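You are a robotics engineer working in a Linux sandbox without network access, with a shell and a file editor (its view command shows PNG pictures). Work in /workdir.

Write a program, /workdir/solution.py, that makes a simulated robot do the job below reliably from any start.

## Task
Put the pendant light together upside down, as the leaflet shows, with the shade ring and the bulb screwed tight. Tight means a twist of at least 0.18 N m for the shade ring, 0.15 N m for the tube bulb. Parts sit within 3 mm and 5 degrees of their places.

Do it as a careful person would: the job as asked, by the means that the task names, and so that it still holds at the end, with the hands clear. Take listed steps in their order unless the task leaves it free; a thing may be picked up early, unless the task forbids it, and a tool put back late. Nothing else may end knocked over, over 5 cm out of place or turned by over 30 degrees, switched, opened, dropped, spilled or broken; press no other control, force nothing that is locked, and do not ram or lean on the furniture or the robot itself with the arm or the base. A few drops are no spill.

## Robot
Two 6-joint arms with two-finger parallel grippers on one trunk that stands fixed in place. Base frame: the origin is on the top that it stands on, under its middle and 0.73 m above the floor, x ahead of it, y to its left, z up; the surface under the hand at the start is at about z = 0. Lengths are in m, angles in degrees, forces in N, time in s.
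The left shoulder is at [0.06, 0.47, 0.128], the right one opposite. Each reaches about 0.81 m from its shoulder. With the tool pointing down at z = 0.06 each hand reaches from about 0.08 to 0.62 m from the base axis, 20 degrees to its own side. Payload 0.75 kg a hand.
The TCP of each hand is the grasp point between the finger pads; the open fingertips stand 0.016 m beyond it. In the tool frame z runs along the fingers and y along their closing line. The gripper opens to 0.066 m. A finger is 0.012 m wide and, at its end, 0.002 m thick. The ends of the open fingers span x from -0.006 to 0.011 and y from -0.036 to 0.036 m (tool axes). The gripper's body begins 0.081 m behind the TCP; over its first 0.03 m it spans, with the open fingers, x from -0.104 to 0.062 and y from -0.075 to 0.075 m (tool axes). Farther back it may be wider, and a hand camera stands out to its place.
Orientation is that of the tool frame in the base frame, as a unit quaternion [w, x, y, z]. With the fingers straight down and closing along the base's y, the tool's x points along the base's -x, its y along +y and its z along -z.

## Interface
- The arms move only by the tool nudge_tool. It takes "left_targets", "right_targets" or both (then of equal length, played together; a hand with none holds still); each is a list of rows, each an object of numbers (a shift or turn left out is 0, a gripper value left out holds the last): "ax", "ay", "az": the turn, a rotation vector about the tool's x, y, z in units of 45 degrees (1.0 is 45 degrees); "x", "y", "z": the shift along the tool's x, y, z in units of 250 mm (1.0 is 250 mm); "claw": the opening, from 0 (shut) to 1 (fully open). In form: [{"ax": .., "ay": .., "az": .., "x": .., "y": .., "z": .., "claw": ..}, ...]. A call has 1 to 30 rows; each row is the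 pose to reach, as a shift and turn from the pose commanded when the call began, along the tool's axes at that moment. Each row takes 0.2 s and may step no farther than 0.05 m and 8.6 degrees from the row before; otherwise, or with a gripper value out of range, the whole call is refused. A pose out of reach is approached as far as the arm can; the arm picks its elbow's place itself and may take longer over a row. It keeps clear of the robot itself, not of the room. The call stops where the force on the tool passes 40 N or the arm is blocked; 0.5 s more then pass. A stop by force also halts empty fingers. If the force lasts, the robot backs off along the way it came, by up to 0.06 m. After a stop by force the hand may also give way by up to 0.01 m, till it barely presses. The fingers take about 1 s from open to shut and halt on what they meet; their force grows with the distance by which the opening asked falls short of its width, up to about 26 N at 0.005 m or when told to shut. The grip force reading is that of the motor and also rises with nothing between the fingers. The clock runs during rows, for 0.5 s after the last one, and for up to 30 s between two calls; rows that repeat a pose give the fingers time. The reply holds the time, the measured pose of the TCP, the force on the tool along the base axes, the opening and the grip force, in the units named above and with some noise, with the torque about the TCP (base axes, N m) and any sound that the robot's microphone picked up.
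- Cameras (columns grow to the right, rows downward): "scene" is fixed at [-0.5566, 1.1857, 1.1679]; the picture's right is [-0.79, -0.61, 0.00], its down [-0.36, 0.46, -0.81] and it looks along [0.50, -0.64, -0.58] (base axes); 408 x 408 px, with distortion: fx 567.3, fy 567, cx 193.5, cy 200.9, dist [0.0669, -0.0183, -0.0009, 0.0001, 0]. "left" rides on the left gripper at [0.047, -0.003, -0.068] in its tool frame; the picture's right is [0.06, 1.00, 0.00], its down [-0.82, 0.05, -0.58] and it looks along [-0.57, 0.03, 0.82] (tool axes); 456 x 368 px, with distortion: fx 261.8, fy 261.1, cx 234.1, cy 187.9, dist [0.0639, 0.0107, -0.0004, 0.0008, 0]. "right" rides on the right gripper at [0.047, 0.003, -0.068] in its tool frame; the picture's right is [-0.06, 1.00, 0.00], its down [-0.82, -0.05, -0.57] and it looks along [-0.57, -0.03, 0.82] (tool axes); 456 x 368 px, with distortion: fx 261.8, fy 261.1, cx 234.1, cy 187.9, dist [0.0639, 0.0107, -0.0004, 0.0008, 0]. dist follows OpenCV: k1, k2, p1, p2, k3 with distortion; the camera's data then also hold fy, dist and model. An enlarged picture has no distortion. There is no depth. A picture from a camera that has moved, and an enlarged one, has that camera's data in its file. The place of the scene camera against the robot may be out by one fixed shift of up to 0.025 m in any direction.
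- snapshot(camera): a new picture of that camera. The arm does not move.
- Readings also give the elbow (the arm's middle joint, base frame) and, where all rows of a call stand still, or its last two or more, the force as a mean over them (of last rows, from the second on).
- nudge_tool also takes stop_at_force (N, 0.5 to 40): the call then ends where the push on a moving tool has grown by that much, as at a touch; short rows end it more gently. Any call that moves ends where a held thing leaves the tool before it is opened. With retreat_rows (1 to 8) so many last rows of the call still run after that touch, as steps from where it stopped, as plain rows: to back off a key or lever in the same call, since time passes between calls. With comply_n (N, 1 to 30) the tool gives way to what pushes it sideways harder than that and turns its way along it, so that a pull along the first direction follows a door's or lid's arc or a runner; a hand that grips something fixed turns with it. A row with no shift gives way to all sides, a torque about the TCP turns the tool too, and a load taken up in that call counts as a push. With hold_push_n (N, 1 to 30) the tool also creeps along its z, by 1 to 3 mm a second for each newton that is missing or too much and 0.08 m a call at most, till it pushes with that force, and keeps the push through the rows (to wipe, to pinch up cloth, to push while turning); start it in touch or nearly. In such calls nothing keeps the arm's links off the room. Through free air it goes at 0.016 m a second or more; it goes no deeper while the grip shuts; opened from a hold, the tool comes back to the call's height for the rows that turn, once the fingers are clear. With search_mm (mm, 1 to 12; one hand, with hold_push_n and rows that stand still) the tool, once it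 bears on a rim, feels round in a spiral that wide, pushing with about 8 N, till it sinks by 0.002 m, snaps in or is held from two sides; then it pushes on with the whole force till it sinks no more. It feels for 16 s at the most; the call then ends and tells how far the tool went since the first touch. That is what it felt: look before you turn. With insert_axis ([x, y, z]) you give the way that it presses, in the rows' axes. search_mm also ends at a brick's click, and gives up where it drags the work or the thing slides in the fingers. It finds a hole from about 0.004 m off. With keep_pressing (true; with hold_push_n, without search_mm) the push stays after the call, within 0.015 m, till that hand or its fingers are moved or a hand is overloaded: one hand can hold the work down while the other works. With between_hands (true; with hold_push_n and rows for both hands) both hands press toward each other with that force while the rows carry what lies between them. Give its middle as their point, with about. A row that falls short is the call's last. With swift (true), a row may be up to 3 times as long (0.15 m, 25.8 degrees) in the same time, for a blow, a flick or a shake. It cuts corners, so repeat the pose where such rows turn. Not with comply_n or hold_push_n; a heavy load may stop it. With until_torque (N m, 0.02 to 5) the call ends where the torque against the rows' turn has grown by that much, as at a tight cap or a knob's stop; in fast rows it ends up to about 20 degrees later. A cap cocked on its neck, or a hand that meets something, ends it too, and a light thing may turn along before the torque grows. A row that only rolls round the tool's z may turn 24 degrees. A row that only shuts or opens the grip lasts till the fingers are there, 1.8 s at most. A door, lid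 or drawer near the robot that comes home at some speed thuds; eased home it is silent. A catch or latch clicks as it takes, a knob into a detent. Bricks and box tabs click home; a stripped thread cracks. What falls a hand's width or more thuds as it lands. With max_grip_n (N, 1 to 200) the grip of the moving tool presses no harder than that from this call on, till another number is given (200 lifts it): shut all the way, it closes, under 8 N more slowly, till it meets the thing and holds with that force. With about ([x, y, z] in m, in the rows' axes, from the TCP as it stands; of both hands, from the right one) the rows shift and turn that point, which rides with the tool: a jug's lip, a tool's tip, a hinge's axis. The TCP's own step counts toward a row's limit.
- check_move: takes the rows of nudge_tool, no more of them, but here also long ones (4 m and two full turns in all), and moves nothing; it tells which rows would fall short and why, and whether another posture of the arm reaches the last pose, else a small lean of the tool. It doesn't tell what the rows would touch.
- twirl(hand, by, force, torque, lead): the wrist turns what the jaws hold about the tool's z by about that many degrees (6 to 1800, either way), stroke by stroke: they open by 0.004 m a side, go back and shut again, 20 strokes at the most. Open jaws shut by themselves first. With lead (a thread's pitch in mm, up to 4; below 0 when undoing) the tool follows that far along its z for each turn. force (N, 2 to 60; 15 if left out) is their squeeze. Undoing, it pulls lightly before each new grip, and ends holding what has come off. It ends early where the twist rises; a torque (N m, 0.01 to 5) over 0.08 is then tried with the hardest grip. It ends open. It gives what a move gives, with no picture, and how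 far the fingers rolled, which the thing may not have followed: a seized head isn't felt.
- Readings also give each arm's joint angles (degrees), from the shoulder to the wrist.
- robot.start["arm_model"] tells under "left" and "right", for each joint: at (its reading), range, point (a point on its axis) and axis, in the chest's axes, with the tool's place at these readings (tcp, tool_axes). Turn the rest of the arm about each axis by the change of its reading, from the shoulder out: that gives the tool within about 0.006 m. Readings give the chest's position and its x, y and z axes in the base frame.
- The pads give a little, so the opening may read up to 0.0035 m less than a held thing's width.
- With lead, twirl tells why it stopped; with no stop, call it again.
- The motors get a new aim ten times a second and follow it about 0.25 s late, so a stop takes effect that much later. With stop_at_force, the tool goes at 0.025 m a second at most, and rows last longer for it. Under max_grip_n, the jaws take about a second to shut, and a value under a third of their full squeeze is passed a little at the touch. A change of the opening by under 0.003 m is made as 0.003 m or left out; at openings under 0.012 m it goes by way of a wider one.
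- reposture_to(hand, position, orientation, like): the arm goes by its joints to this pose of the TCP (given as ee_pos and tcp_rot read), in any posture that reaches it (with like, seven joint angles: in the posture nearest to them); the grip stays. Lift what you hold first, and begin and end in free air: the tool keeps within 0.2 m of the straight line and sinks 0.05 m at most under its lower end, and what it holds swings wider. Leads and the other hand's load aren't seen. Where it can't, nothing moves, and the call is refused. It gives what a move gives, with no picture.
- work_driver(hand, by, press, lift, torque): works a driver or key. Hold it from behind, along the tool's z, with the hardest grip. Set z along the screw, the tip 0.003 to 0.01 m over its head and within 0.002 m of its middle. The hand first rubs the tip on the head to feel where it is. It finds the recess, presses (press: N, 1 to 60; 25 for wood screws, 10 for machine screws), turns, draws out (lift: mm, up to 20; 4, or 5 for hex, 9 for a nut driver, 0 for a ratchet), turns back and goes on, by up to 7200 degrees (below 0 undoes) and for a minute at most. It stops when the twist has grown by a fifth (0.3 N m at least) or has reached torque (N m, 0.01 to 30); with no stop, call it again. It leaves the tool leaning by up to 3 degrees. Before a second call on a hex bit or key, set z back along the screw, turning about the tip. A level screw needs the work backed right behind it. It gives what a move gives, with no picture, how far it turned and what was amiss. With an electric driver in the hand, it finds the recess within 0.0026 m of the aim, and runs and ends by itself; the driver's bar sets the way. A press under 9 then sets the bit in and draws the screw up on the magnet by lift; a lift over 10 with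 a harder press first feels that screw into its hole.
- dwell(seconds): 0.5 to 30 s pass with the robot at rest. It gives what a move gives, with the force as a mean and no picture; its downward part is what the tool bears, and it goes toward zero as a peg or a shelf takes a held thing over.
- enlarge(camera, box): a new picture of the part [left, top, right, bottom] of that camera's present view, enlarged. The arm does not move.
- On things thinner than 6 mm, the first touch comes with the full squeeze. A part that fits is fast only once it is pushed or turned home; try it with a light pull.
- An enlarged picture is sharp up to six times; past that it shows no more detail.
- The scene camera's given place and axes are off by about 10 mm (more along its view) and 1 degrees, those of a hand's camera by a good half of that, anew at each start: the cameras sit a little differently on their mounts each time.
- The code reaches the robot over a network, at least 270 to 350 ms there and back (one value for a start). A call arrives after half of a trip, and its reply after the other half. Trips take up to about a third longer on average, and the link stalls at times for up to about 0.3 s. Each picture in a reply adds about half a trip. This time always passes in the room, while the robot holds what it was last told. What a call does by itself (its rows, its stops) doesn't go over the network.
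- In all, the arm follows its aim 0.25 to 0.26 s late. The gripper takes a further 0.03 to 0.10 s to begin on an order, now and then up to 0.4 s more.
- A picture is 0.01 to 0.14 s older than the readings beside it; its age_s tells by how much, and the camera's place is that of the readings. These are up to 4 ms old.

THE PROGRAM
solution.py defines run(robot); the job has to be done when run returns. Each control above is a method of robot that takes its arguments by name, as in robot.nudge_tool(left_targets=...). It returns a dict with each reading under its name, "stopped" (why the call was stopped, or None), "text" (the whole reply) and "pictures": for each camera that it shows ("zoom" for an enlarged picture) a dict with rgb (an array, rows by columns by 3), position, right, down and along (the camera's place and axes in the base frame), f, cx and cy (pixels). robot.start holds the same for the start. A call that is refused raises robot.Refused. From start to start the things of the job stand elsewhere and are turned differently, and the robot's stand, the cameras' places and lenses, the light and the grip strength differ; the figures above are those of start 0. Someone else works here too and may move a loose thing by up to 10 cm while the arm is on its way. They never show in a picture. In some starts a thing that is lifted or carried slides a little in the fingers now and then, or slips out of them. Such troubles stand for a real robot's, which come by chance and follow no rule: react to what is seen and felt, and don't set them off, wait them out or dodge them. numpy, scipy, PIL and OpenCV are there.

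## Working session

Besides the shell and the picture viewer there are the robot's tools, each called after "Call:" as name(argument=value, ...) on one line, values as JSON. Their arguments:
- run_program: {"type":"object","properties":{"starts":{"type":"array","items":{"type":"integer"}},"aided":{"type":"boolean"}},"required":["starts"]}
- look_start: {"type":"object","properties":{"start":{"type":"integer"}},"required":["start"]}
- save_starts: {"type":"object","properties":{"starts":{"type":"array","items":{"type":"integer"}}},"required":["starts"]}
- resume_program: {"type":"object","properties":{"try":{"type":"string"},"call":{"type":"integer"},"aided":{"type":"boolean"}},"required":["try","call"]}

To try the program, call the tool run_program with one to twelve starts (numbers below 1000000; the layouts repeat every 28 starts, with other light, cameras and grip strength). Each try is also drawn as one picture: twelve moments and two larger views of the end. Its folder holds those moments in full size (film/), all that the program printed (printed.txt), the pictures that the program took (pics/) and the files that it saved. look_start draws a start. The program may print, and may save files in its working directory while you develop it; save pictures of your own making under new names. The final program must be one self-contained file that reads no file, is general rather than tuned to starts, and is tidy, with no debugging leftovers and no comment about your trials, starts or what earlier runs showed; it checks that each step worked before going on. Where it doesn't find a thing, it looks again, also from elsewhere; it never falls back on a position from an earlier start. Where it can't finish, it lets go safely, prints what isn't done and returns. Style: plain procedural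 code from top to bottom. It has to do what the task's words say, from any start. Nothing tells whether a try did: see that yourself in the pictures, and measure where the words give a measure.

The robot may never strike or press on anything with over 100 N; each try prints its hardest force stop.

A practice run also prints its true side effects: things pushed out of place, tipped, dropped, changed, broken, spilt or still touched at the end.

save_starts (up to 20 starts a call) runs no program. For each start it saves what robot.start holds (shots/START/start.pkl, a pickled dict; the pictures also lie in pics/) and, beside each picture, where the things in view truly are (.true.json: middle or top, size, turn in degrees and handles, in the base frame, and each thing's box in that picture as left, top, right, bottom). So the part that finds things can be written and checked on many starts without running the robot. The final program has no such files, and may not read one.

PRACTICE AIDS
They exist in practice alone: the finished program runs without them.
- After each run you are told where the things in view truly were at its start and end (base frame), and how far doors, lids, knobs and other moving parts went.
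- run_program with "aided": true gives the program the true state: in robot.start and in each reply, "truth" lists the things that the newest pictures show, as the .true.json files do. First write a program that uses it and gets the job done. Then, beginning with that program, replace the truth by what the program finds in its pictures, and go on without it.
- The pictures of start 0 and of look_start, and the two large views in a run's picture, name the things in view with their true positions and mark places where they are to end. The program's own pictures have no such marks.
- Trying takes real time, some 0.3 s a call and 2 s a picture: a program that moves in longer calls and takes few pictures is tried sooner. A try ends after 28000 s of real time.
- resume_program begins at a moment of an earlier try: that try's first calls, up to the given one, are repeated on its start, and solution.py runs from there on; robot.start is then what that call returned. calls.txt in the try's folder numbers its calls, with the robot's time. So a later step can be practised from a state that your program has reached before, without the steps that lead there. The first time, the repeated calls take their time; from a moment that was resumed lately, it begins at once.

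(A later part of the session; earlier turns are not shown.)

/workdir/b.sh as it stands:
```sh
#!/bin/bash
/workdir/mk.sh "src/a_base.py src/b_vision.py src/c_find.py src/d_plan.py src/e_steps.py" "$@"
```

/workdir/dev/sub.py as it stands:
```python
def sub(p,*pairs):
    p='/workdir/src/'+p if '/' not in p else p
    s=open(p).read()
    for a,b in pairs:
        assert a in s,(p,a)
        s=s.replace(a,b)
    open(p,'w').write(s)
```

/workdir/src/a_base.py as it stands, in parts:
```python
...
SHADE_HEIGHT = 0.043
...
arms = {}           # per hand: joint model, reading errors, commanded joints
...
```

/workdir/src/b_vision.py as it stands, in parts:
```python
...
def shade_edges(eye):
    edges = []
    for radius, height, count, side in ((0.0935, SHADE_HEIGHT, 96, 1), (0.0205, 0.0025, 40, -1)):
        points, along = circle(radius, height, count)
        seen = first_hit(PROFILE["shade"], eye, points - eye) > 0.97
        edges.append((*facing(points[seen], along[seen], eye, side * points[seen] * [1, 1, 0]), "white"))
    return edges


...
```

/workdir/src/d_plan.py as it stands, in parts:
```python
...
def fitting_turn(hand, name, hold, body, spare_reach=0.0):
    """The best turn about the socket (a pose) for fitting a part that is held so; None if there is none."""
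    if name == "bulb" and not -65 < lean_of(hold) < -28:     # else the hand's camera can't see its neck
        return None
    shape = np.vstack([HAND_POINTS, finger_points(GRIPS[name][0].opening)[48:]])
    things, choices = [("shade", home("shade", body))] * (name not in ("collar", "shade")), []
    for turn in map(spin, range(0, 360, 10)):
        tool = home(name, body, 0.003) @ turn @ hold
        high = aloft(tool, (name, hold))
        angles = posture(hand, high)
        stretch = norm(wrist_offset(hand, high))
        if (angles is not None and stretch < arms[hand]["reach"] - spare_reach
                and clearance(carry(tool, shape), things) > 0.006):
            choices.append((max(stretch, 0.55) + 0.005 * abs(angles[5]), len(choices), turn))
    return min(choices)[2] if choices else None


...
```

```bash
cd /workdir && ls dev && cat dev/ev.py && cat dev/harness.py 2>/dev/null | head -150
```

```text
base.py
calib.pkl
calib.py
camerr.py
ck_bulbheld.pkl
ck_bulbin.pkl
ck_bulbtight.pkl
ck_collar.pkl
ck_ringdone.pkl
ck_ringheld.pkl
ck_ringon.pkl
ck_shade.pkl
ck_tight.pkl
ck_washer.pkl
collect.py
ev.py
exp1.py
exp10.py
exp2.py
exp3.py
exp4.py
exp5.py
exp6.py
exp7.py
exp8.py
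exp9.py
fing.py
harness.py
kinfit.py
lg.py
meas.py
mont.py
motion.py
mv.py
off.py
plan.py
replay.py
servo.py
sub.py
t1.py
t10.py
t11.py
t12.py
t13.py
t2.py
t3.py
t4.py
t5.py
t6.py
t7.py
t8.py
t9.py
vis0.py
world.py
import sys,glob,pickle,time
for f in('a_base','b_vision','c_find','d_plan','e_steps'):exec(open('/workdir/src/%s.py'%f).read())
np.set_printoptions(precision=1,suppress=True,linewidth=220)
NM={'collar':'brass collar','shade':'enamel shade','washer':'fibre washer','ring':'shade ring','bulb':'tube bulb','body':'pendant body'}
class Run:
    def __init__(s,run):
        s.L=pickle.load(open('/workdir/runs/%s/log.pkl'%run,'rb'));s.E=pickle.load(open('/workdir/runs/%s/ev.pkl'%run,'rb'));s.Refused=KeyError;s.name=run
        s.looks=[e[1] for e in s.E if e[0]=='look']
    def snapshot(s,camera):return s.cur
    def view(s,i):
        a,p,f,*t=[e for e in s.E if e[0]=='look' and e[1]==i][0][2];tight[:]=t[0] if t else f[3:]
        import copy
        arms.clear();arms.update(copy.deepcopy(a));places.clear();places.update(copy.deepcopy(p));fitted[:]=f
        link.update(robot=s,now=[e[2] for e in s.L[:i] if 'left_ee_pos' in e[2]][-1]);s.cur=s.L[i][2]
        return look(s.L[i][1]['camera'])
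    def measures(s,i):return [e[2:] for e in s.E if e[0]=='measure' and e[1]==i]
    def truth(s,i,name):
        for e in s.L[i::-1]:
            for t in e[2].get('truth',[]):
                if t['name']==NM[name]:return t
def overlay(view,items,scale=2,im=None):
    if im is None:im=cv2.resize(view['rgb'][...,::-1],None,fx=scale,fy=scale,interpolation=cv2.INTER_CUBIC)
    C=inv(camera_pose(view))
    for name,pose,bl,col in items:
        for p,n,c in visible_edges(view,name,C@pose,[(o,C@q) for o,q in bl]):
            for x,y in project(view,carry(C@pose,p)):
                if abs(x)<2000 and abs(y)<2000:cv2.circle(im,(int(((x+.5)*scale-.5)*16),int(((y+.5)*scale-.5)*16)),14,col,-1,cv2.LINE_AA,4)
    return im
def sheet(ims,cols):
    while len(ims)%cols:ims.append(0*ims[0])
    cv2.imwrite('/workdir/pics/m.png',np.vstack([np.hstack(ims[r:r+cols]) for r in range(0,len(ims),cols)]))
if __name__=='__main__' and sys.argv[0].endswith('ev.py'):
    ims=[];sc=float(sys.argv[2])
    for a in sys.argv[3:]:
        if 'start' in a:R=Run(a);continue
        i=max(k for k in R.looks if k<=int(a));v=R.view(i)
        M=R.measures(i);im=overlay(v,[(m[0],m[1] if m[5] is None else m[5]['world'],m[4],(0,0,255) if m[5] is None else (0,255,0)) for m in M[:4]],sc)
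        cv2.putText(im,'%s %d'%(R.name[4:],i),(3,14),0,.5,(0,255,255),1);ims.append(im)
    sheet(ims,int(sys.argv[1]))


# ======== dev harness (not part of the final program)
import pickle as _pk, os as _os, traceback as _tb, copy as _cp
np.set_printoptions(precision=1, suppress=True, linewidth=200)
_LOG = []; _EV = []
_NAMES = {'collar': 'brass collar', 'shade': 'enamel shade', 'washer': 'fibre washer', 'ring': 'shade ring', 'bulb': 'tube bulb', 'body': 'pendant body'}
_TR = open('trace.txt', 'w')
def _t(*a): print('%3d %4.0f' % (len(_LOG) - 1, link['now'].get('t', 0)), *a, file=_TR, flush=True)
class _Rec:
    def __init__(s, robot, old=None, upto=0):
        s.robot = robot; s.old = old; s.upto = upto
        s.start = old[0][2] if old else robot.start
        s.Refused = getattr(robot, 'Refused', ValueError)
        _LOG.clear(); _LOG.append(('start', {}, dict(s.start)))
    def __getattr__(s, name):
        def f(**k):
            i = len(_LOG)
            if i <= s.upto:
                if i >= len(s.old): raise SystemExit('end of log')
                if s.old[i][0] != name: raise SystemExit('replay differs at %d: %s vs %s' % (i, s.old[i][0], name))
                r = s.old[i][2]
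            else: r = getattr(s.robot, name)(**k)
            _LOG.append((name, k, dict(r)))
            if r.get('stopped'): _t('STOP', r['stopped'])
            if 'sound' in r.get('text', '') or 'heard' in r.get('text', ''): _t('SOUND', [l for l in r['text'].split('\n') if 'sound' in l or 'heard' in l])
            return r
        return f
def truth(name):
    for e in _LOG[::-1]:
        for t in e[2].get('truth', []):
            if t['name'] == _NAMES.get(name, name): return t
def _tr(name):
    t, b = truth(name), truth('body')
    return '' if not (t and b) else 'true %s t%d' % (np.round((np.array(t['centre']) - [*b['centre'][:2], 0]) * 1000).astype(int), t['tilt'])
def _rel(name, pose, body=None):
    return '%s t%.0f' % ((middle(name, pose) - (places['body'] if body is None else body)[:3, 3]) * 1000, tilt(pose))
def _wrap(name, after=None, before=None):
    fn = globals()[name]
    def g(*a, **k):
        if before: before(*a, **k)
        r = fn(*a, **k)
        if after: after(r, *a, **k)
        return r
    globals()[name] = g
_B = {}
def _look(v, hand):
    _EV.append(('look', len(_LOG) - 1, _cp.deepcopy(({h: dict(a, grip=a['grip'] and tuple(a['grip'])) for h, a in arms.items()}, places, fitted, tight))))
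def _measure(r, view, name, guess, d, span, blockers=()):
    _EV.append(('measure', len(_LOG) - 1, name, guess, d, span, list(blockers), r))
    if _B.get('mi') != (len(_LOG), name): _B.update(mi=(len(_LOG), name), m='none', ms=0)
    if r and r['share'] > _B['ms']: _B.update(ms=r['share'], m='s%d n%d' % (r['share'] * 100, r['count']))
def _hold(r, hand, view, blockers=()):
    n, h = arms[hand]['holds']
    _t('  hold', n, _B['m'], inv(h)[:3, 3] * 1000, 'lean %.1f side %.1f' % (np.degrees(np.arctan2(h[2, 0], -h[2, 2])), np.degrees(h[2, 1])), '|', _rel(n, held_pose(hand), _B.get(hand)), _tr(n))
def _sock(r, hand, tool): _B[hand] = r; _t('socket', hand, _B['m'], (r[:3, 3] - places['body'][:3, 3]) * 1000)
def _claw(r, hand, opening):
    if 'body' in places: _t('  claw', hand, opening, 'w', reading(hand, 'grip_width'), 'tcp', (tool_pose(hand)[:3, 3] - _B.get(hand, places['body'])[:3, 3]) * 1000, _tr(_B.get('n', 'body')))
_wrap('look', _look); _wrap('measure', _measure); _wrap('measure_hold', _hold); _wrap('sight_socket', _sock); _wrap('set_claw', _claw)
_wrap('survey', lambda r: [_t('found', n, _rel(n, p), _tr(n)) for n, p in places.items()])
_wrap('seek', lambda r, n: _t('sought', n, _rel(n, places[n]), _tr(n)))
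_wrap('look_again', lambda r, h, n: _t('  again', n, _B['m'], _rel(n, places[n]), _tr(n)))
_wrap('pick_up', None, lambda h, n, for_fitting: (_B.update(n=n), _t('PICK', h, n, for_fitting)))
_wrap('lay_down', lambda r, h: _t('laid', _rel(_B['n'], places[_B['n']]), _tr(_B['n'])))
_wrap('lower', lambda r, h, b, g: _t('  lowered', _rel(_B['n'], held_pose(h), b), _tr(_B['n']), 'F', reading(h, 'ft_force')))
_wrap('look_down', lambda r, h, b: (_B.update({h: r}), _t('  down', r is not b, _rel(_B['n'], held_pose(h), r), _tr(_B['n']))))
_wrap('check_seat', lambda r, h, n: _t('SEAT', n, _B['m'], 'z%+.1f' % ((r - SEAT[n]) * 1000), _tr(n)))
_wrap('pull_tight', lambda r, h, i: _t('  tight', r, 'idle %.2f twist %.2f q6 %.0f' % (i, twist(h), wrist_roll(h)), _tr(_B['n'])))
def _mv(r, hand, target, *a, **k):
    e = (tool_pose(hand)[:3, 3] - target[:3, 3]) * 1000; _B.setdefault('mv', []).append(e)
    if norm(e) > 6: _t('  MOVE', hand, e, target[:3, 3] * 1000)
_wrap('move', _mv)
_wrap('make_safe', None, lambda: 'Error' in _tb.format_exc() and _t('TROUBLE', _B.get('m'), _tb.format_exc().strip().split('\n')[-1], [l.split(', in ')[-1] for l in _tb.format_exc().split('\n') if ', in ' in l and not l.endswith(' g')][2:]))
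_run = run
def run(robot):
    old = _pk.load(open('/workdir/runs/%s/log.pkl' % _RESUME[0], 'rb')) if _RESUME else None
    try: _run(_Rec(robot, old, _RESUME[1] if _RESUME else 0))
    finally: _t('move rms', np.sqrt(np.mean(np.square(_B['mv']), 0))); _pk.dump(_LOG, open('log.pkl', 'wb')); _pk.dump(_EV, open('ev.pkl', 'wb'))
```

```bash
cd /workdir && python3 - <<'E'
exec(open('dev/sub.py').read())
sub('b_vision.py',("((0.0935, SHADE_HEIGHT, 96, 1), (0.0205, 0.0025, 40, -1))","((0.0935, SHADE_HEIGHT, 144, 1), (0.0205, 0.0025, 40, -1))"))
sub('d_plan.py',("if (angles is not None and stretch < arms[hand][\"reach\"] - spare_reach\n","if (angles is not None and abs(angles[5]) < 2.7 and stretch < arms[hand][\"reach\"] - spare_reach\n"))
E
time python3 dev/t8.py 026_start8 029_start20 029_start19 029_start21 029_start22 029_start23 029_start24 029_start25 029_start26 029_start27 028_start5 028_start7 028_start10 028_start14
```

```text
029_start20 b [80, 80, 66] F[55, 11] | w [69, 64, 64]  | c [81, 74, 57]  | r [77, 75, 75] 
026_start8 b [81, 81, 71] F[66, 55] | w [70, 68, 66]  | c [80, 70, 69]  | r [81, 79, 78] F[24]
029_start19 b [79, 79, 71] F[58, 52, 42] | w [72, 69, 68]  | c [69, 66, 50]  | r [75, 71] F[20, 15]
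029_start21 b [81, 72, 70]  | w [70, 67, 67]  | c [82, 80, 76]  | r [70, 65, 58] 
029_start22 b [82, 79, 79] F[45, 31] | w [70, 64, 63]  | c [71, 52, 52] F[33] | r [69, 68, 66] F[24]
029_start23 b [82, 79, 75] F[41, 33, 32] | w [71, 68, 67]  | c [76, 55, 54]  | r [74, 65, 55] 
029_start24 b [82, 76, 75] F[45, -12] | w [70, 69, 69]  | c [67, 65, 59] F[56] | r [79, 73, 70] F[32, 30]
029_start25 b [80, 78, 67] F[32, 20] | w [73, 69, 69]  | c [69, 60, 58]  | r [79, 73, 70] 
029_start26 b [82, 81, 78]  | w [68, 68, 65]  | c [70, 32] F[42] | r [76, 75, 64] 
029_start27 b [83, 81, 78]  | w [69, 68, 67]  | c [70, 67, 58] F[30, 29] | r [69, 69, 57] F[15]
028_start5 b [85, 84, 81] F[62, 60, 59] | w [67, 67, 63]  | c []  | r [76, 61, 47] F[17]
028_start7 b [82, 79, 78] F[3] | w [68, 65, 64]  | c [81, 69, 57]  | r [78, 71, 71] 
028_start10 b [81, 79, 71]  | w [72, 70, 70]  | c [64, 64, 57]  | r [73, 71, 70] 
028_start14 b [82, 80, 77] F[59, 50, 4] | w [71, 70, 70]  | c [80, 77] F[32] | r [76, 75, 68] 
real	2m36.257s
user	4m53.274s
sys	0m1.255s
```

View /workdir/pics/m.png

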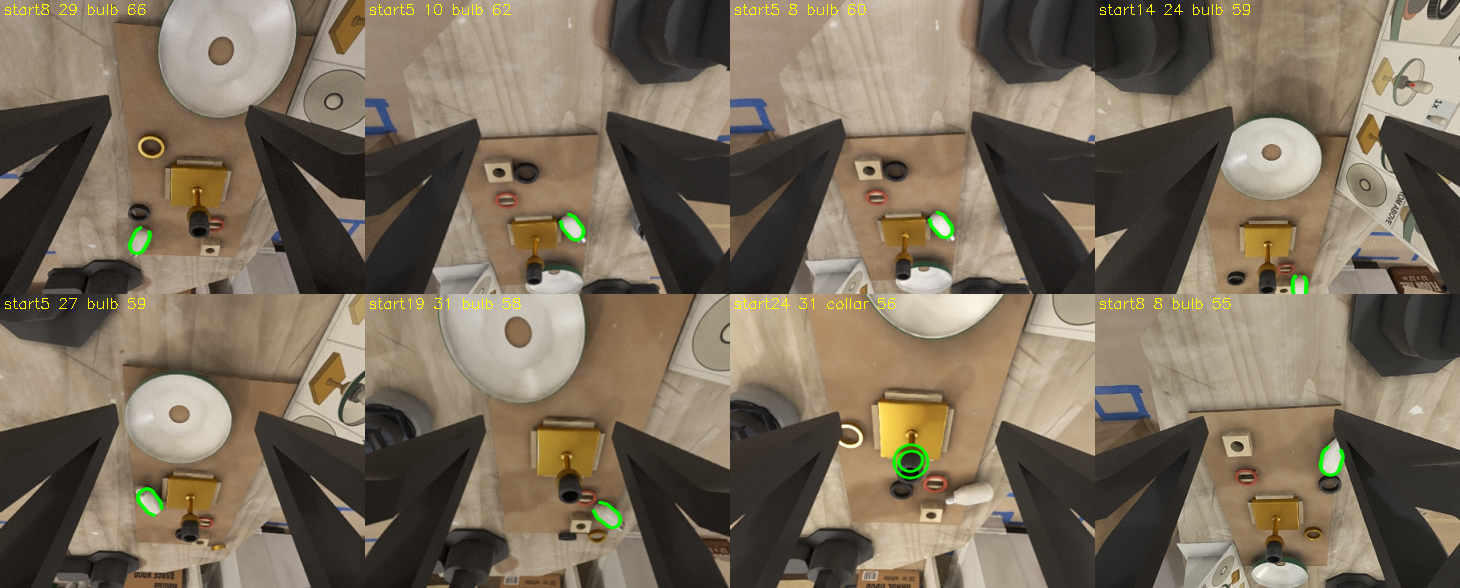

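```bash
cd /workdir && head -20 runs/028_start5/trace.txt | cut -c1-200; ./b.sh; tail -3 solution.py | cut -c1-100
```

```text
 19   32   claw left 0.025 w 0.0256 tcp [-44.1 404.8 304.3] true [ 0  0 77] t0
 21   34   claw left 0.045 w 0.0456 tcp [-44.3 403.7 304.2] true [ 0  0 77] t0
 23   36   claw left 0.066 w 0.0656 tcp [-44.4 404.5 304.2] true [ 0  0 77] t0
 35   57 found body [ 0.  0. 71.] t0 true [ 0  0 77] t0
 35   57 found shade [-44.3 230.6  33.5] t0 true [-48 230  34] t0
 35   57 found bulb [-107.   -24.1   33.8] t89 true [-108  -25   34] t90
 35   57 found washer [  58.9 -138.2   22.4] t0 true [  60 -140   22] t0
 35   57 found ring [  -1.1 -220.8   31.5] t0 true [   4 -222   19] t0
 44   86 sought collar [ 129.8 -304.    16. ] t22 true [ 135 -303   16] t24
 46   93 socket right s94 n98 [-0.5  1.9  0.5]
 46   93 PICK right collar True
 49   99   again collar s94 n91 [ 131.1 -302.6   18.6] t22 true [ 135 -303   16] t24
 51  101   again collar s85 n82 [ 131.  -302.3   17.6] t16 true [ 135 -303   16] t24
 55  108   claw right 0 w 0.0502 tcp [ 130.8 -304.1   25.9] true [ 135 -303   17] t26
 58  111   hold collar s90 n74 [-1.5 -0.1 14.5] lean 25.4 side -0.0 | [ 131.5 -303.3   79.4] t26 true [ 135 -301   80] t26
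 62  118   hold collar none [-1.5 -0.1 14.5] lean 25.4 side -0.0 | [  0.5   1.  171.3] t0 true [ -1   1 170] t1
 62  118   down True [ -0.    0.5 170. ] t0 true [ -1   1 170] t1
 66  123   lowered [  0.    0.5 159. ] t0 true [ -1   1 160] t1 F [0.7, 0.5, 2.9]
 67  123   hold collar s82 n23 [-6.9  1.5 26.7] lean 26.1 side -0.0 | [  1.3  -0.6 145.6] t0 true [ -1   1 160] t1
 67  123   down True [  1.   -0.3 147. ] t0 true [ -1   1 160] t1
    old = _pk.load(open('/workdir/runs/%s/log.pkl' % _RESUME[0], 'rb')) if _RESUME else None
    try: _run(_Rec(robot, old, _RESUME[1] if _RESUME else 0))
    finally: _t('move rms', np.sqrt(np.mean(np.square(_B['mv']), 0))); _pk.dump(_LOG, open('log.pkl'
```

Call:
run_program(starts=[20,27,50,54,28,29,30,31,32,33,34,35], aided=true)

```text
start 20: the program ran to its end; ended at 805 s after 452 calls; force stops 0; side effects: none; picture: runs/030_start20/film.png
truly, at the start (base frame, m): brass collar middle [0.349, -0.114, 0.018], turned 5.0 degrees; enamel shade middle [0.21, 0.275, 0.034], turned 177.0 degrees; fibre washer middle [0.275, -0.1, 0.022], turned -90.0 degrees; shade ring middle [0.126, -0.079, 0.019], turned 177.0 degrees; tube bulb middle [0.2, -0.314, 0.022], turned -78.0 degrees; pendant body middle [0.215, 0.04, 0.077], turned -90.0 degrees; light kit board middle [0.215, 0.04, 0.017], turned -90.0 degrees; leaflet middle [0.468, 0.42, 0.133], turned -90.0 degrees
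truly, at the end (base frame, m): enamel shade middle [0.214, 0.04, 0.145], turned 130.0 degrees; fibre washer middle [0.215, 0.039, 0.129], turned -126.0 degrees; shade ring middle [0.215, 0.04, 0.138], turned 109.0 degrees; tube bulb middle [0.215, 0.04, 0.176], turned 144.0 degrees; leaflet middle [0.468, 0.42, 0.133], turned -90.0 degrees
Trouble: the bulb doesn't go on.
The pendant light is together.

start 27: the program ran to its end; ended at 651 s after 373 calls; force stops 0; side effects: none; picture: runs/030_start27/film.png
truly, at the start (base frame, m): brass collar middle [0.181, -0.009, 0.018], turned -39.0 degrees; enamel shade middle [0.254, 0.25, 0.034], turned 77.0 degrees; fibre washer middle [0.375, -0.1, 0.022], turned -90.0 degrees; shade ring middle [0.277, -0.296, 0.013], turned -94.0 degrees; tube bulb middle [0.235, -0.086, 0.034], turned 158.0 degrees; pendant body middle [0.315, 0.04, 0.077], turned -90.0 degrees; light kit board middle [0.315, 0.04, 0.017], turned -90.0 degrees; leaflet middle [0.568, 0.42, 0.133], turned -90.0 degrees
truly, at the end (base frame, m): enamel shade middle [0.314, 0.04, 0.145], turned 63.0 degrees; fibre washer middle [0.315, 0.04, 0.129], turned -167.0 degrees; shade ring middle [0.315, 0.04, 0.138], turned -166.0 degrees; tube bulb middle [0.315, 0.04, 0.176], turned 164.0 degrees; leaflet middle [0.568, 0.42, 0.133], turned -90.0 degrees
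The pendant light is together.

start 50: the program ran to its end; ended at 737 s after 439 calls; force stops 0; side effects: none; picture: runs/030_start50/film.png
truly, at the start (base frame, m): brass collar middle [0.395, -0.314, 0.018], turned -83.0 degrees; enamel shade middle [0.185, 0.246, 0.034], turned 87.0 degrees; fibre washer middle [0.325, -0.15, 0.022], turned -90.0 degrees; shade ring middle [0.111, -0.181, 0.018], turned -77.0 degrees; tube bulb middle [0.3, -0.303, 0.034], turned 144.0 degrees; leaflet middle [0.518, 0.37, 0.133], turned -90.0 degrees; pendant body middle [0.265, -0.01, 0.077], turned -90.0 degrees; light kit board middle [0.265, -0.01, 0.017], turned -90.0 degrees
truly, at the end (base frame, m): enamel shade middle [0.266, -0.01, 0.145], turned 81.0 degrees; fibre washer middle [0.266, -0.011, 0.129], turned 93.0 degrees; shade ring middle [0.265, -0.01, 0.138], turned 83.0 degrees; tube bulb middle [0.265, -0.01, 0.176], turned -95.0 degrees; leaflet middle [0.518, 0.37, 0.133], turned -90.0 degrees
Trouble: the bulb has slipped out of the fingers.
Trouble: the shade is no longer there.
The pendant light is together.

start 54: the program ran to its end; ended at 691 s after 371 calls; force stops 0; side effects: none; picture: runs/030_start54/film.png
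truly, at the start (base frame, m): brass collar middle [0.472, -0.106, 0.016], turned 74.0 degrees; enamel shade middle [0.254, 0.24, 0.034], turned -70.0 degrees; fibre washer middle [0.375, -0.1, 0.022], turned -90.0 degrees; shade ring middle [0.453, -0.211, 0.019], turned -25.0 degrees; tube bulb middle [0.172, -0.071, 0.034], turned 16.0 degrees; pendant body middle [0.315, 0.04, 0.077], turned -90.0 degrees; light kit board middle [0.315, 0.04, 0.017], turned -90.0 degrees; leaflet middle [0.568, 0.42, 0.133], turned -90.0 degrees
truly, at the end (base frame, m): enamel shade middle [0.316, 0.04, 0.145], turned -87.0 degrees; fibre washer middle [0.316, 0.04, 0.129], turned 144.0 degrees; shade ring middle [0.316, 0.041, 0.138], turned -124.0 degrees; tube bulb middle [0.316, 0.041, 0.176], turned -136.0 degrees; leaflet middle [0.568, 0.42, 0.133], turned -90.0 degrees
The pendant light is together.

start 28: the program ran to its end; ended at 665 s after 407 calls; force stops 0; side effects: none; picture: runs/030_start28/film.png
truly, at the start (base frame, m): brass collar middle [0.272, -0.264, 0.018], turned 95.0 degrees; enamel shade middle [0.287, 0.24, 0.034], turned 14.0 degrees; fibre washer middle [0.325, -0.15, 0.022], turned -90.0 degrees; shade ring middle [0.414, -0.275, 0.019], turned 67.0 degrees; tube bulb middle [0.408, -0.18, 0.034], turned 105.0 degrees; pendant body middle [0.265, -0.01, 0.077], turned -90.0 degrees; light kit board middle [0.265, -0.01, 0.017], turned -90.0 degrees; leaflet middle [0.518, 0.37, 0.133], turned -90.0 degrees
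truly, at the end (base frame, m): enamel shade middle [0.264, -0.01, 0.145], turned -55.0 degrees; fibre washer middle [0.266, -0.01, 0.129], turned -117.0 degrees; shade ring middle [0.265, -0.01, 0.138], turned -42.0 degrees; tube bulb middle [0.265, -0.01, 0.176], turned -136.0 degrees; leaflet middle [0.518, 0.37, 0.133], turned -90.0 degrees
Trouble: the shade has slipped out of the fingers.
The pendant light is together.

start 29: the program ran to its end; ended at 789 s after 424 calls; force stops 0; side effects: none; picture: runs/030_start29/film.png
truly, at the start (base frame, m): brass collar middle [0.332, 0.105, 0.018], turned -171.0 degrees; enamel shade middle [0.3, 0.28, 0.034], turned 66.0 degrees; fibre washer middle [0.375, -0.15, 0.022], turned -90.0 degrees; shade ring middle [0.281, -0.312, 0.019], turned -34.0 degrees; tube bulb middle [0.444, -0.3, 0.033], turned -31.0 degrees; pendant body middle [0.315, -0.01, 0.077], turned -90.0 degrees; light kit board middle [0.315, -0.01, 0.017], turned -90.0 degrees; leaflet middle [0.568, 0.37, 0.133], turned -90.0 degrees
truly, at the end (base frame, m): enamel shade middle [0.316, -0.01, 0.145], turned 61.0 degrees; fibre washer middle [0.315, -0.01, 0.129], turned 134.0 degrees; shade ring middle [0.315, -0.01, 0.138], turned -136.0 degrees; tube bulb middle [0.315, -0.01, 0.176], turned 162.0 degrees; leaflet middle [0.568, 0.37, 0.133], turned -90.0 degrees
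Trouble: the collar is not seen in the fingers.
Clearing the left hand: the collar has slipped out of the fingers.
Trouble: the bulb sits badly in the fingers.
The pendant light is together.

start 30: the program ran to its end; ended at 690 s after 402 calls; force stops 0; side effects: none; picture: runs/030_start30/film.png
truly, at the start (base frame, m): brass collar middle [0.189, -0.159, 0.018], turned -102.0 degrees; enamel shade middle [0.292, 0.27, 0.034], turned -109.0 degrees; fibre washer middle [0.375, -0.15, 0.022], turned -90.0 degrees; shade ring middle [0.297, -0.285, 0.019], turned -103.0 degrees; tube bulb middle [0.178, -0.066, 0.034], turned 136.0 degrees; pendant body middle [0.315, -0.01, 0.077], turned -90.0 degrees; light kit board middle [0.315, -0.01, 0.017], turned -90.0 degrees; leaflet middle [0.568, 0.37, 0.133], turned -90.0 degrees
truly, at the end (base frame, m): enamel shade middle [0.314, -0.011, 0.145], turned -113.0 degrees; fibre washer middle [0.315, -0.012, 0.129], turned -126.0 degrees; shade ring middle [0.315, -0.01, 0.138], turned 39.0 degrees; tube bulb middle [0.315, -0.01, 0.176], turned -149.0 degrees; leaflet middle [0.568, 0.37, 0.133], turned -90.0 degrees
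The pendant light is together.

start 31: the program ran to its end; ended at 716 s after 356 calls; force stops 0; side effects: none; picture: runs/030_start31/film.png
truly, at the start (base frame, m): brass collar middle [0.15, -0.01, 0.018], turned -70.0 degrees; enamel shade middle [0.26, 0.34, 0.034], turned -26.0 degrees; fibre washer middle [0.325, -0.1, 0.022], turned -90.0 degrees; shade ring middle [0.122, -0.145, 0.019], turned 126.0 degrees; tube bulb middle [0.215, -0.228, 0.034], turned 118.0 degrees; pendant body middle [0.265, 0.04, 0.077], turned -90.0 degrees; light kit board middle [0.265, 0.04, 0.017], turned -90.0 degrees; leaflet middle [0.518, 0.42, 0.133], turned -90.0 degrees
truly, at the end (base frame, m): enamel shade middle [0.264, 0.041, 0.145], turned -60.0 degrees; fibre washer middle [0.265, 0.04, 0.129], turned -135.0 degrees; shade ring middle [0.265, 0.04, 0.138], turned 47.0 degrees; tube bulb middle [0.238, -0.215, 0.034], turned 28.0 degrees; leaflet middle [0.518, 0.42, 0.133], turned -90.0 degrees
Trouble: the right hand can't reach the place.
Trouble: the right hand can't reach the place.
Trouble: the right hand can't reach the place.
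Trouble: the right hand can't reach the place.
Trouble: the right hand can't reach the place.
Trouble: the right hand can't reach the place.
Trouble: the right hand can't reach the place.
Trouble: the right hand can't reach the place.
Trouble: the right hand can't reach the place.
Trouble: the right hand can't reach the place.
Trouble: the right hand can't reach the place.
Trouble: the right hand can't reach the place.
Not done: the bulb is not fitted.

start 32: the program ran to its end; ended at 818 s after 494 calls; force stops 0; side effects: none; picture: runs/030_start32/film.png
truly, at the start (base frame, m): brass collar middle [0.248, 0.157, 0.018], turned -1.0 degrees; enamel shade middle [0.341, 0.329, 0.034], turned -170.0 degrees; fibre washer middle [0.375, -0.1, 0.022], turned -90.0 degrees; shade ring middle [0.184, 0.057, 0.019], turned -83.0 degrees; tube bulb middle [0.172, -0.17, 0.033], turned 44.0 degrees; leaflet middle [0.568, 0.42, 0.133], turned -90.0 degrees; pendant body middle [0.315, 0.04, 0.077], turned -90.0 degrees; light kit board middle [0.315, 0.04, 0.017], turned -90.0 degrees
truly, at the end (base frame, m): enamel shade middle [0.314, 0.041, 0.145], turned 148.0 degrees; fibre washer middle [0.315, 0.04, 0.129], turned -166.0 degrees; shade ring middle [0.315, 0.04, 0.138], turned -109.0 degrees; tube bulb middle [0.315, 0.04, 0.176], turned -107.0 degrees; leaflet middle [0.568, 0.42, 0.133], turned -90.0 degrees
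Trouble: the collar doesn't go on.
Trouble: the collar doesn't go on.
The pendant light is together.

start 33: the program ran to its end; ended at 938 s after 476 calls; force stops 0; side effects: none; picture: runs/030_start33/film.png
truly, at the start (base frame, m): brass collar middle [0.45, -0.263, 0.016], turned 158.0 degrees; enamel shade middle [0.267, 0.27, 0.034], turned -22.0 degrees; fibre washer middle [0.375, -0.1, 0.022], turned -90.0 degrees; shade ring middle [0.319, -0.182, 0.019], turned -33.0 degrees; tube bulb middle [0.207, 0.015, 0.034], turned 116.0 degrees; pendant body middle [0.315, 0.04, 0.077], turned -90.0 degrees; light kit board middle [0.315, 0.04, 0.017], turned -90.0 degrees; leaflet middle [0.568, 0.42, 0.133], turned -90.0 degrees
truly, at the end (base frame, m): enamel shade middle [0.315, 0.041, 0.145], turned -18.0 degrees; fibre washer middle [0.314, 0.04, 0.129], turned -122.0 degrees; shade ring middle [0.315, 0.04, 0.138], turned -85.0 degrees; tube bulb middle [0.21, 0.018, 0.034], turned 25.0 degrees; leaflet middle [0.568, 0.42, 0.133], turned -90.0 degrees
Trouble: the washer has slipped out of the fingers.
Trouble: the fingers missed the washer.
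Trouble: the fingers missed the washer.
Trouble: the washer has slipped out of the fingers.
Trouble: the washer sits badly in the fingers.
Trouble: there is no room to grip the bulb.
Trouble: there is no room to grip the bulb.
Trouble: there is no room to grip the bulb.
Trouble: there is no room to grip the bulb.
Trouble: there is no room to grip the bulb.
Trouble: there is no room to grip the bulb.
Trouble: there is no room to grip the bulb.
Not done: the bulb is not fitted.

start 34: the program ran to its end; ended at 741 s after 414 calls; force stops 2, the hardest at 54 N; side effects: none; picture: runs/030_start34/film.png
truly, at the start (base frame, m): brass collar middle [0.148, -0.152, 0.018], turned 160.0 degrees; enamel shade middle [0.226, 0.234, 0.034], turned 58.0 degrees; fibre washer middle [0.325, -0.15, 0.022], turned -90.0 degrees; shade ring middle [0.151, -0.051, 0.019], turned -85.0 degrees; tube bulb middle [0.293, -0.344, 0.021], turned -99.0 degrees; pendant body middle [0.265, -0.01, 0.077], turned -90.0 degrees; light kit board middle [0.265, -0.01, 0.017], turned -90.0 degrees; leaflet middle [0.518, 0.37, 0.133], turned -90.0 degrees
truly, at the end (base frame, m): enamel shade middle [0.265, -0.009, 0.145], turned 50.0 degrees; fibre washer middle [0.264, -0.011, 0.129], turned 94.0 degrees; shade ring middle [0.264, -0.01, 0.138], turned 138.0 degrees; tube bulb middle [0.264, -0.01, 0.176], turned -19.0 degrees; leaflet middle [0.518, 0.37, 0.133], turned -90.0 degrees
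Trouble: stopped in row 10 (left hand): the force on the tool passed its limit at 54 N (the readings are from after the stop); the commanded pose is now the measured one.
Trouble: stopped in row 10 (left hand): the force on the tool passed its limit at 47 N (the readings are from after the stop); the commanded pose is now the measured one.
Trouble: the shade is no longer there.
The pendant light is together.

start 35: the program ran to its end; ended at 675 s after 389 calls; force stops 0; side effects: none; picture: runs/030_start35/film.png
truly, at the start (base frame, m): brass collar middle [0.31, -0.314, 0.018], turned -173.0 degrees; enamel shade middle [0.198, 0.236, 0.034], turned 115.0 degrees; fibre washer middle [0.325, -0.15, 0.022], turned -90.0 degrees; shade ring middle [0.214, -0.143, 0.019], turned -39.0 degrees; tube bulb middle [0.274, -0.225, 0.034], turned -109.0 degrees; leaflet middle [0.518, 0.37, 0.133], turned -90.0 degrees; orange-banded battery pack middle [0.7, 0.73, 0.193], turned -82.0 degrees
truly, at the end (base frame, m): enamel shade middle [0.264, -0.009, 0.145], turned 113.0 degrees; fibre washer middle [0.265, -0.01, 0.129], turned 80.0 degrees; shade ring middle [0.264, -0.011, 0.138], turned 155.0 degrees; tube bulb middle [0.264, -0.011, 0.176], turned -124.0 degrees; leaflet middle [0.518, 0.37, 0.133], turned -90.0 degrees
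The pendant light is together.
```

```bash
cd /workdir && echo == 31; grep -n -v claw runs/030_start31/trace.txt | tail -32 | head -16 | cut -c1-220; echo == 34; grep -B3 -A3 -E "STOP" runs/030_start34/trace.txt | cut -c1-260
```

```text
== 31
68:186  313   down True [ -0.5  -2.3 161.4] t1 true [  1   1 158] t0
69:202  335   lowered [ -0.1  -0.3 152.4] t3 true [  1   1 150] t2 F [-4.6, -5.9, 2.9]
70:203  335   hold ring s96 n80 [ 5.1 -0.2 17.4] lean -17.6 side 0.5 | [ -0.3  -0.8 152.7] t1 true [  1   1 150] t2
72:209  348 SEAT ring s95 n70 z+6.3 true [ -1  -1 148] t0
82:263  460 STOP stopped in row 6 (left hand): the torque grew by the amount asked; the commanded pose is now the measured one
83:265  464   tight True idle 0.07 twist 0.49 q6 116 true [  0   0 138] t0
86:272  474 SEAT ring s94 n67 z-1.0 true [  0   0 138] t0
87:275  478 socket left s86 n52 [-1.   0.6  4. ]
88:277  487 TROUBLE s86 n52 RuntimeError: the right hand can't reach the place ['fit_part', 'transfer', 'sight_socket', 'travel', 'move']
90:282  498 socket left s88 n53 [-1.   0.4  3.7]
91:284  508 TROUBLE s88 n53 RuntimeError: the right hand can't reach the place ['fit_part', 'transfer', 'sight_socket', 'travel', 'move']
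93:289  519 socket left s93 n56 [-0.7  0.8  3.8]
94:291  528 TROUBLE s93 n56 RuntimeError: the right hand can't reach the place ['fit_part', 'transfer', 'sight_socket', 'travel', 'move']
96:296  539 socket left s88 n53 [-0.5  0.4  4.1]
97:298  548 TROUBLE s88 n53 RuntimeError: the right hand can't reach the place ['fit_part', 'transfer', 'sight_socket', 'travel', 'move']
99:303  560 socket left s90 n54 [-0.7  0.8  4. ]
== 34
 20   36   claw left 0.025 w 0.0252 tcp [-367.5  362.2   43. ] true [ 0  0 77] t0
 22   39   claw left 0.045 w 0.0451 tcp [-367.7  362.1   42.8] true [ 0  0 77] t0
 24   41   claw left 0.066 w 0.0658 tcp [-367.9  360.2   42.8] true [ 0  0 77] t0
 28   50 STOP stopped in row 10 (left hand): the force on the tool passed its limit at 54 N (the readings are from after the stop); the commanded pose is now the measured one
 28   52 TROUBLE s100 n137 RuntimeError: stopped in row 10 (left hand): the force on the tool passed its limit at 54 N (the readings are from after the stop); the commanded pose is now the measured one ['survey', 'travel', 'rise', 'move', 'play']
 29   54   claw left 0.07210000000000001 w 0.0661 tcp [-312.7  355.    84.7] true [ 0  0 77] t0
 31   58   MOVE left [-262.4  -73.9  -69.9] [270. 440. 300.]
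--
106  189   claw right 0.066 w 0.0655 tcp [  1.7  -2.  132.8] true [  1   0 118] t0
110  197 SEAT collar s79 n54 z-0.5 true [  1   0 118] t0
112  210   MOVE left [  55.3  121.4 -139.2] [284.3  32.3 202. ]
114  210 STOP stopped in row 10 (left hand): the force on the tool passed its limit at 47 N (the readings are from after the stop); the commanded pose is now the measured one
114  213 TROUBLE none RuntimeError: stopped in row 10 (left hand): the force on the tool passed its limit at 47 N (the readings are from after the stop); the commanded pose is now the measured one ['fit_part', 'transfer', 'sight_socket', 'travel', 'rise', 'mov
115  214   claw left 0.0718 w 0.0658 tcp [ 58.8 227.9  44.5] true [  1   0 118] t0
120  230 socket left s82 n41 [-3.7 -2.6  3.1]
--
283  503   claw right 0 w 0.0521 tcp [ -1.   -1.2 151.5] true [  0   0 142] t0
289  517   claw right 0.063 w 0.063 tcp [ -0.1  -1.8 149.1] true [  0   0 140] t0
292  524   claw right 0 w 0.0512 tcp [ -1.2  -0.6 150.2] true [  0   0 140] t0
297  533 STOP stopped in row 4 (right hand): the torque grew by the amount asked; the commanded pose is now the measured one
299  536   tight True idle 0.11 twist 0.87 q6 97 true [  0   0 138] t0
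300  537   claw right 0.063 w 0.0627 tcp [ -1.3  -1.3 148.4] true [  0   0 138] t0
301  539   claw right 0.066 w 0.0658 tcp [ -0.9  -1.2 148.3] true [  0   0 138] t0
--
392  700   claw right 0 w 0.0406 tcp [  0.3   0.6 189.5] true [  0   0 181] t0
398  712   claw right 0.056 w 0.0557 tcp [  0.7   0.8 186.5] true [  0   0 177] t0
401  720   claw right 0 w 0.0414 tcp [  1.6   2.6 192.2] true [  0   0 177] t0
404  724 STOP stopped in row 9 (right hand): the torque grew by the amount asked; the commanded pose is now the measured one
406  729   tight True idle 0.08 twist 0.69 q6 -3 true [  0   0 176] t0
407  730   claw right 0.056 w 0.0554 tcp [ -0.3   0.3 190.8] true [  0   0 176] t0
408  732   claw right 0.066 w 0.0655 tcp [ -0.6   1.  190.9] true [  0   0 176] t0
```

```bash
cd /workdir && echo == 33; awk '/PICK .* washer/{p=1} p' runs/030_start33/trace.txt | cut -c1-200 | head -75; tail -22 runs/030_start33/trace.txt | cut -c1-200 | head -12
```

```text
== 33
166  297 PICK right washer True
170  309   again washer s96 n93 [  57.4 -139.3   25.8] t0 true [  60 -140   22] t0
172  312   again washer s95 n92 [  57.2 -139.1   25.8] t0 true [  60 -140   22] t0
178  322   claw right 0 w 0.0511 tcp [  61.7 -144.    28.8] true [  59 -143   22] t0
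181  326   hold washer s97 n116 [ 0.7 -0.1 14.9] lean 13.3 side 0.1 | [  68.9 -143.5   79.1] t1 true [  71 -143   82] t2
183  329 STOP stopped in row 4 (right hand): the held thing left the tool; the commanded pose is now the measured one
183  329 SOUND ['heard: thud']
183  331 TROUBLE s97 n116 RuntimeError: the washer has slipped out of the fingers ['fit_part', 'transfer', 'put_on', 'travel', 'move', 'play', 'lose_hold']
184  332   claw right 0.026 w 0.0259 tcp [  68.  -129.4  199.1] true [  72 -131   21] t14
187  340 sought washer [  67.7 -133.2   24.7] t0 true [  72 -131   21] t14
190  348 socket right s100 n48 [-0.5  1.1  4.3]
190  348 PICK right washer True
194  362   again washer s92 n94 [  68.  -131.1   24.4] t0 true [  72 -131   21] t14
196  364   again washer s96 n107 [  68.3 -130.8   24. ] t0 true [  72 -131   21] t14
202  374   claw right 0 w 0.0053 tcp [  58.8 -131.2   33.7] true [  84 -133   21] t14
203  376   claw right 0.066 w 0.0655 tcp [  76.4 -140.2   33.8] true [  84 -133   20] t12
203  376 TROUBLE s96 n107 RuntimeError: the fingers missed the washer ['fit_part', 'transfer', 'pick_up']
204  377   claw right 0.07150000000000001 w 0.0655 tcp [  76.4 -140.2   33.8] true [  84 -133   20] t12
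210  396 socket right s100 n48 [-1.4  1.1  4.8]
210  396 PICK right washer True
214  408   again washer s93 n107 [  80.7 -132.8   23.6] t0 true [  84 -133   20] t12
216  411   again washer s80 n89 [  81.1 -132.4   22.6] t10 true [  84 -133   20] t12
221  421   again washer s93 n90 [  81.7 -132.8   24. ] t0 true [  84 -133   20] t12
225  429   again washer s93 n104 [  80.4 -132.4   24.1] t0 true [  84 -133   20] t12
227  433   again washer s86 n95 [  81.4 -132.3   23.4] t0 true [  84 -133   20] t12
232  442   claw right 0 w 0.007 tcp [  88.4 -141.3   27.4] true [ 106 -125   20] t9
233  444   claw right 0.066 w 0.0651 tcp [  91.9 -131.4   32. ] true [ 106 -124   18] t10
233  444 TROUBLE s86 n95 RuntimeError: the fingers missed the washer ['fit_part', 'transfer', 'pick_up']
234  445   claw right 0.07110000000000001 w 0.0651 tcp [  91.8 -131.4   32. ] true [ 106 -124   18] t10
240  464 socket right s100 n48 [-0.7  1.   5.1]
240  464 PICK right washer True
244  478   again washer s86 n103 [ 103.1 -123.7   21.2] t0 true [ 106 -124   18] t10
248  487   again washer s81 n96 [ 103.3 -122.9   22. ] t0 true [ 106 -124   18] t10
250  489   again washer s83 n80 [ 103.  -123.4   20.8] t0 true [ 106 -124   18] t10
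255  498   claw right 0 w 0.0525 tcp [  93.5 -127.2   23.7] true [ 100 -120   19] t10
258  502   hold washer s85 n72 [ 2.7 -0.8 12.7] lean 31.3 side 0.4 | [  91.6 -143.2   75.6] t1 true [  94 -144   78] t10
260  505 STOP stopped in row 8 (right hand): the held thing left the tool; the commanded pose is now the measured one
260  505 SOUND ['heard: thud']
260  508 TROUBLE s85 n72 RuntimeError: the washer has slipped out of the fingers ['fit_part', 'transfer', 'put_on', 'travel', 'move', 'play', 'lose_hold']
261  510   claw right 0.026 w 0.0259 tcp [  74.7 -126.1  209.3] true [  89 -108   19] t170
264  519 sought washer [  86.  -109.6   23. ] t0 true [  89 -108   19] t170
267  528 socket right s100 n53 [-1.7  1.   3.5]
267  528 PICK right washer True
270  533   again washer s87 n114 [  86.  -107.3   23.7] t10 true [  89 -108   19] t170
272  536   again washer s90 n87 [  86.  -107.8   22.8] t0 true [  89 -108   19] t170
275  544   claw right 0 w 0.0528 tcp [  87.5 -117.1   25.5] true [  89 -108   19] t170
278  548   hold washer s100 n95 [ 3.9 -0.4 12.9] lean 38.9 side 1.6 | [  85.9 -130.9   80.1] t9 true [  87 -132   80] t171
278  548 TROUBLE s100 n95 RuntimeError: the washer sits badly in the fingers ['fit_part', 'transfer', 'put_on', 'fitting_pose']
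284  563   claw right 0.066 w 0.0655 tcp [  97.2 -377.1   13. ] true [ 102 -366    2] t180
286  567 laid [  96.5 -364.4   10.9] t0 true [ 102 -366    2] t180
287  568   claw right 0.0718 w 0.0658 tcp [  90.4 -419.8  198.5] true [ 102 -366    2] t180
291  581 socket right s100 n48 [-0.5  0.7  4.3]
291  581 PICK right washer True
295  596   again washer s91 n93 [  96.3 -365.3    7.7] t0 true [ 102 -366    2] t180
297  598   again washer s74 n77 [  96.8 -365.2    5.5] t0 true [ 102 -366    2] t180
300  603   claw right 0 w 0.0511 tcp [  91.1 -366.8   12.4] true [ 104 -363    2] t180
303  607   hold washer s100 n103 [ 5.3 -0.  16.5] lean 15.3 side 0.1 | [  91.2 -368.7   58.7] t0 true [  95 -369   61] t180
309  624   hold washer s100 n93 [ 4.5 -0.  19.1] lean 16.4 side 0.2 | [ -1.1   0.9 164.9] t1 true [ -1   0 165] t178
309  624   down True [ -1.5   0.1 164.3] t1 true [ -1   0 165] t178
314  630   lowered [  0.7  -0.3 154.5] t1 true [  1   0 155] t178 F [3.2, 7.0, 1.6]
315  630   hold washer s100 n93 [ 4.5 -0.  19.1] lean 16.4 side 0.2 | [  0.7  -0.3 154.5] t1 true [  1   0 155] t178
315  630   down True [  0.8  -0.1 154.1] t1 true [  1   0 155] t178
321  637   lowered [ -0.2  -1.2 131.9] t1 true [  0  -1 133] t178 F [4.4, 7.2, 1.1]
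322  637   hold washer s100 n45 [ 4.5 -0.  19.1] lean 16.4 side 0.2 | [ -0.2  -1.2 131.9] t1 true [  0  -1 133] t178
323  638   claw right 0.066 w 0.0661 tcp [ -7.8  -7.6 146.8] true [  0  -1 129] t180
327  646 SEAT washer s96 n96 z+0.5 true [  0  -1 129] t180
331  657 socket left s87 n36 [1.  0.3 1.5]
335  668 socket right s83 n40 [-0.4  0.6  4.6]
335  668 PICK right ring True
338  674   again ring s77 n74 [   1.  -220.1   25.5] t0 true [   4 -222   19] t0
340  677   again ring s90 n87 [   1.4 -219.8   24.6] t0 true [   4 -222   19] t0
345  684   claw right 0 w 0.0511 tcp [  -3.9 -222.1   29.7] true [   4 -222   19] t0
348  688   hold ring s100 n95 [ 1.4  0.  19.4] lean 14.4 side 0.1 | [  -6.5 -223.9   81. ] t1 true [  -5 -225   82] t1
352  695   hold ring s92 n83 [ 1.4  0.  19.4] lean 14.4 side 0.1 | [  2.    0.6 172.1] t0 true [  2   0 172] t0
352  695   down True [  1.8   0.1 171.8] t0 true [  2   0 172] t0
450  863 TROUBLE s95 n67 RuntimeError: there is no room to grip the bulb ['fit_part', 'transfer', 'move_aside']
451  866   claw left 0.07150000000000001 w 0.0655 tcp [-56.7  93.2 221.8] true [  0   0 138] t0
452  868   MOVE left [-8.2 -1.1 -0.3] [270. 440. 300.]
454  873 sought bulb [-103.1  -20.7   34.6] t88 true [-105  -22   34] t90
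454  873 TROUBLE s100 n103 RuntimeError: there is no room to grip the bulb ['fit_part', 'transfer', 'move_aside']
455  876   claw left 0.07150000000000001 w 0.0655 tcp [-113.5   -5.5  256.7] true [  0   0 138] t0
458  884 sought bulb [-103.3  -20.6   34. ] t88 true [-105  -22   34] t90
458  884 TROUBLE s100 n91 RuntimeError: there is no room to grip the bulb ['fit_part', 'transfer', 'move_aside']
459  888   claw left 0.07150000000000001 w 0.0655 tcp [-107.4   -6.1  258.5] true [  0   0 138] t0
462  896 sought bulb [-102.9  -20.8   33.8] t89 true [-105  -22   34] t90
462  896 TROUBLE s100 n97 RuntimeError: there is no room to grip the bulb ['fit_part', 'transfer', 'move_aside']
463  899   claw left 0.07150000000000001 w 0.0655 tcp [-112.4   -0.5  258.9] true [  0   0 138] t0
```

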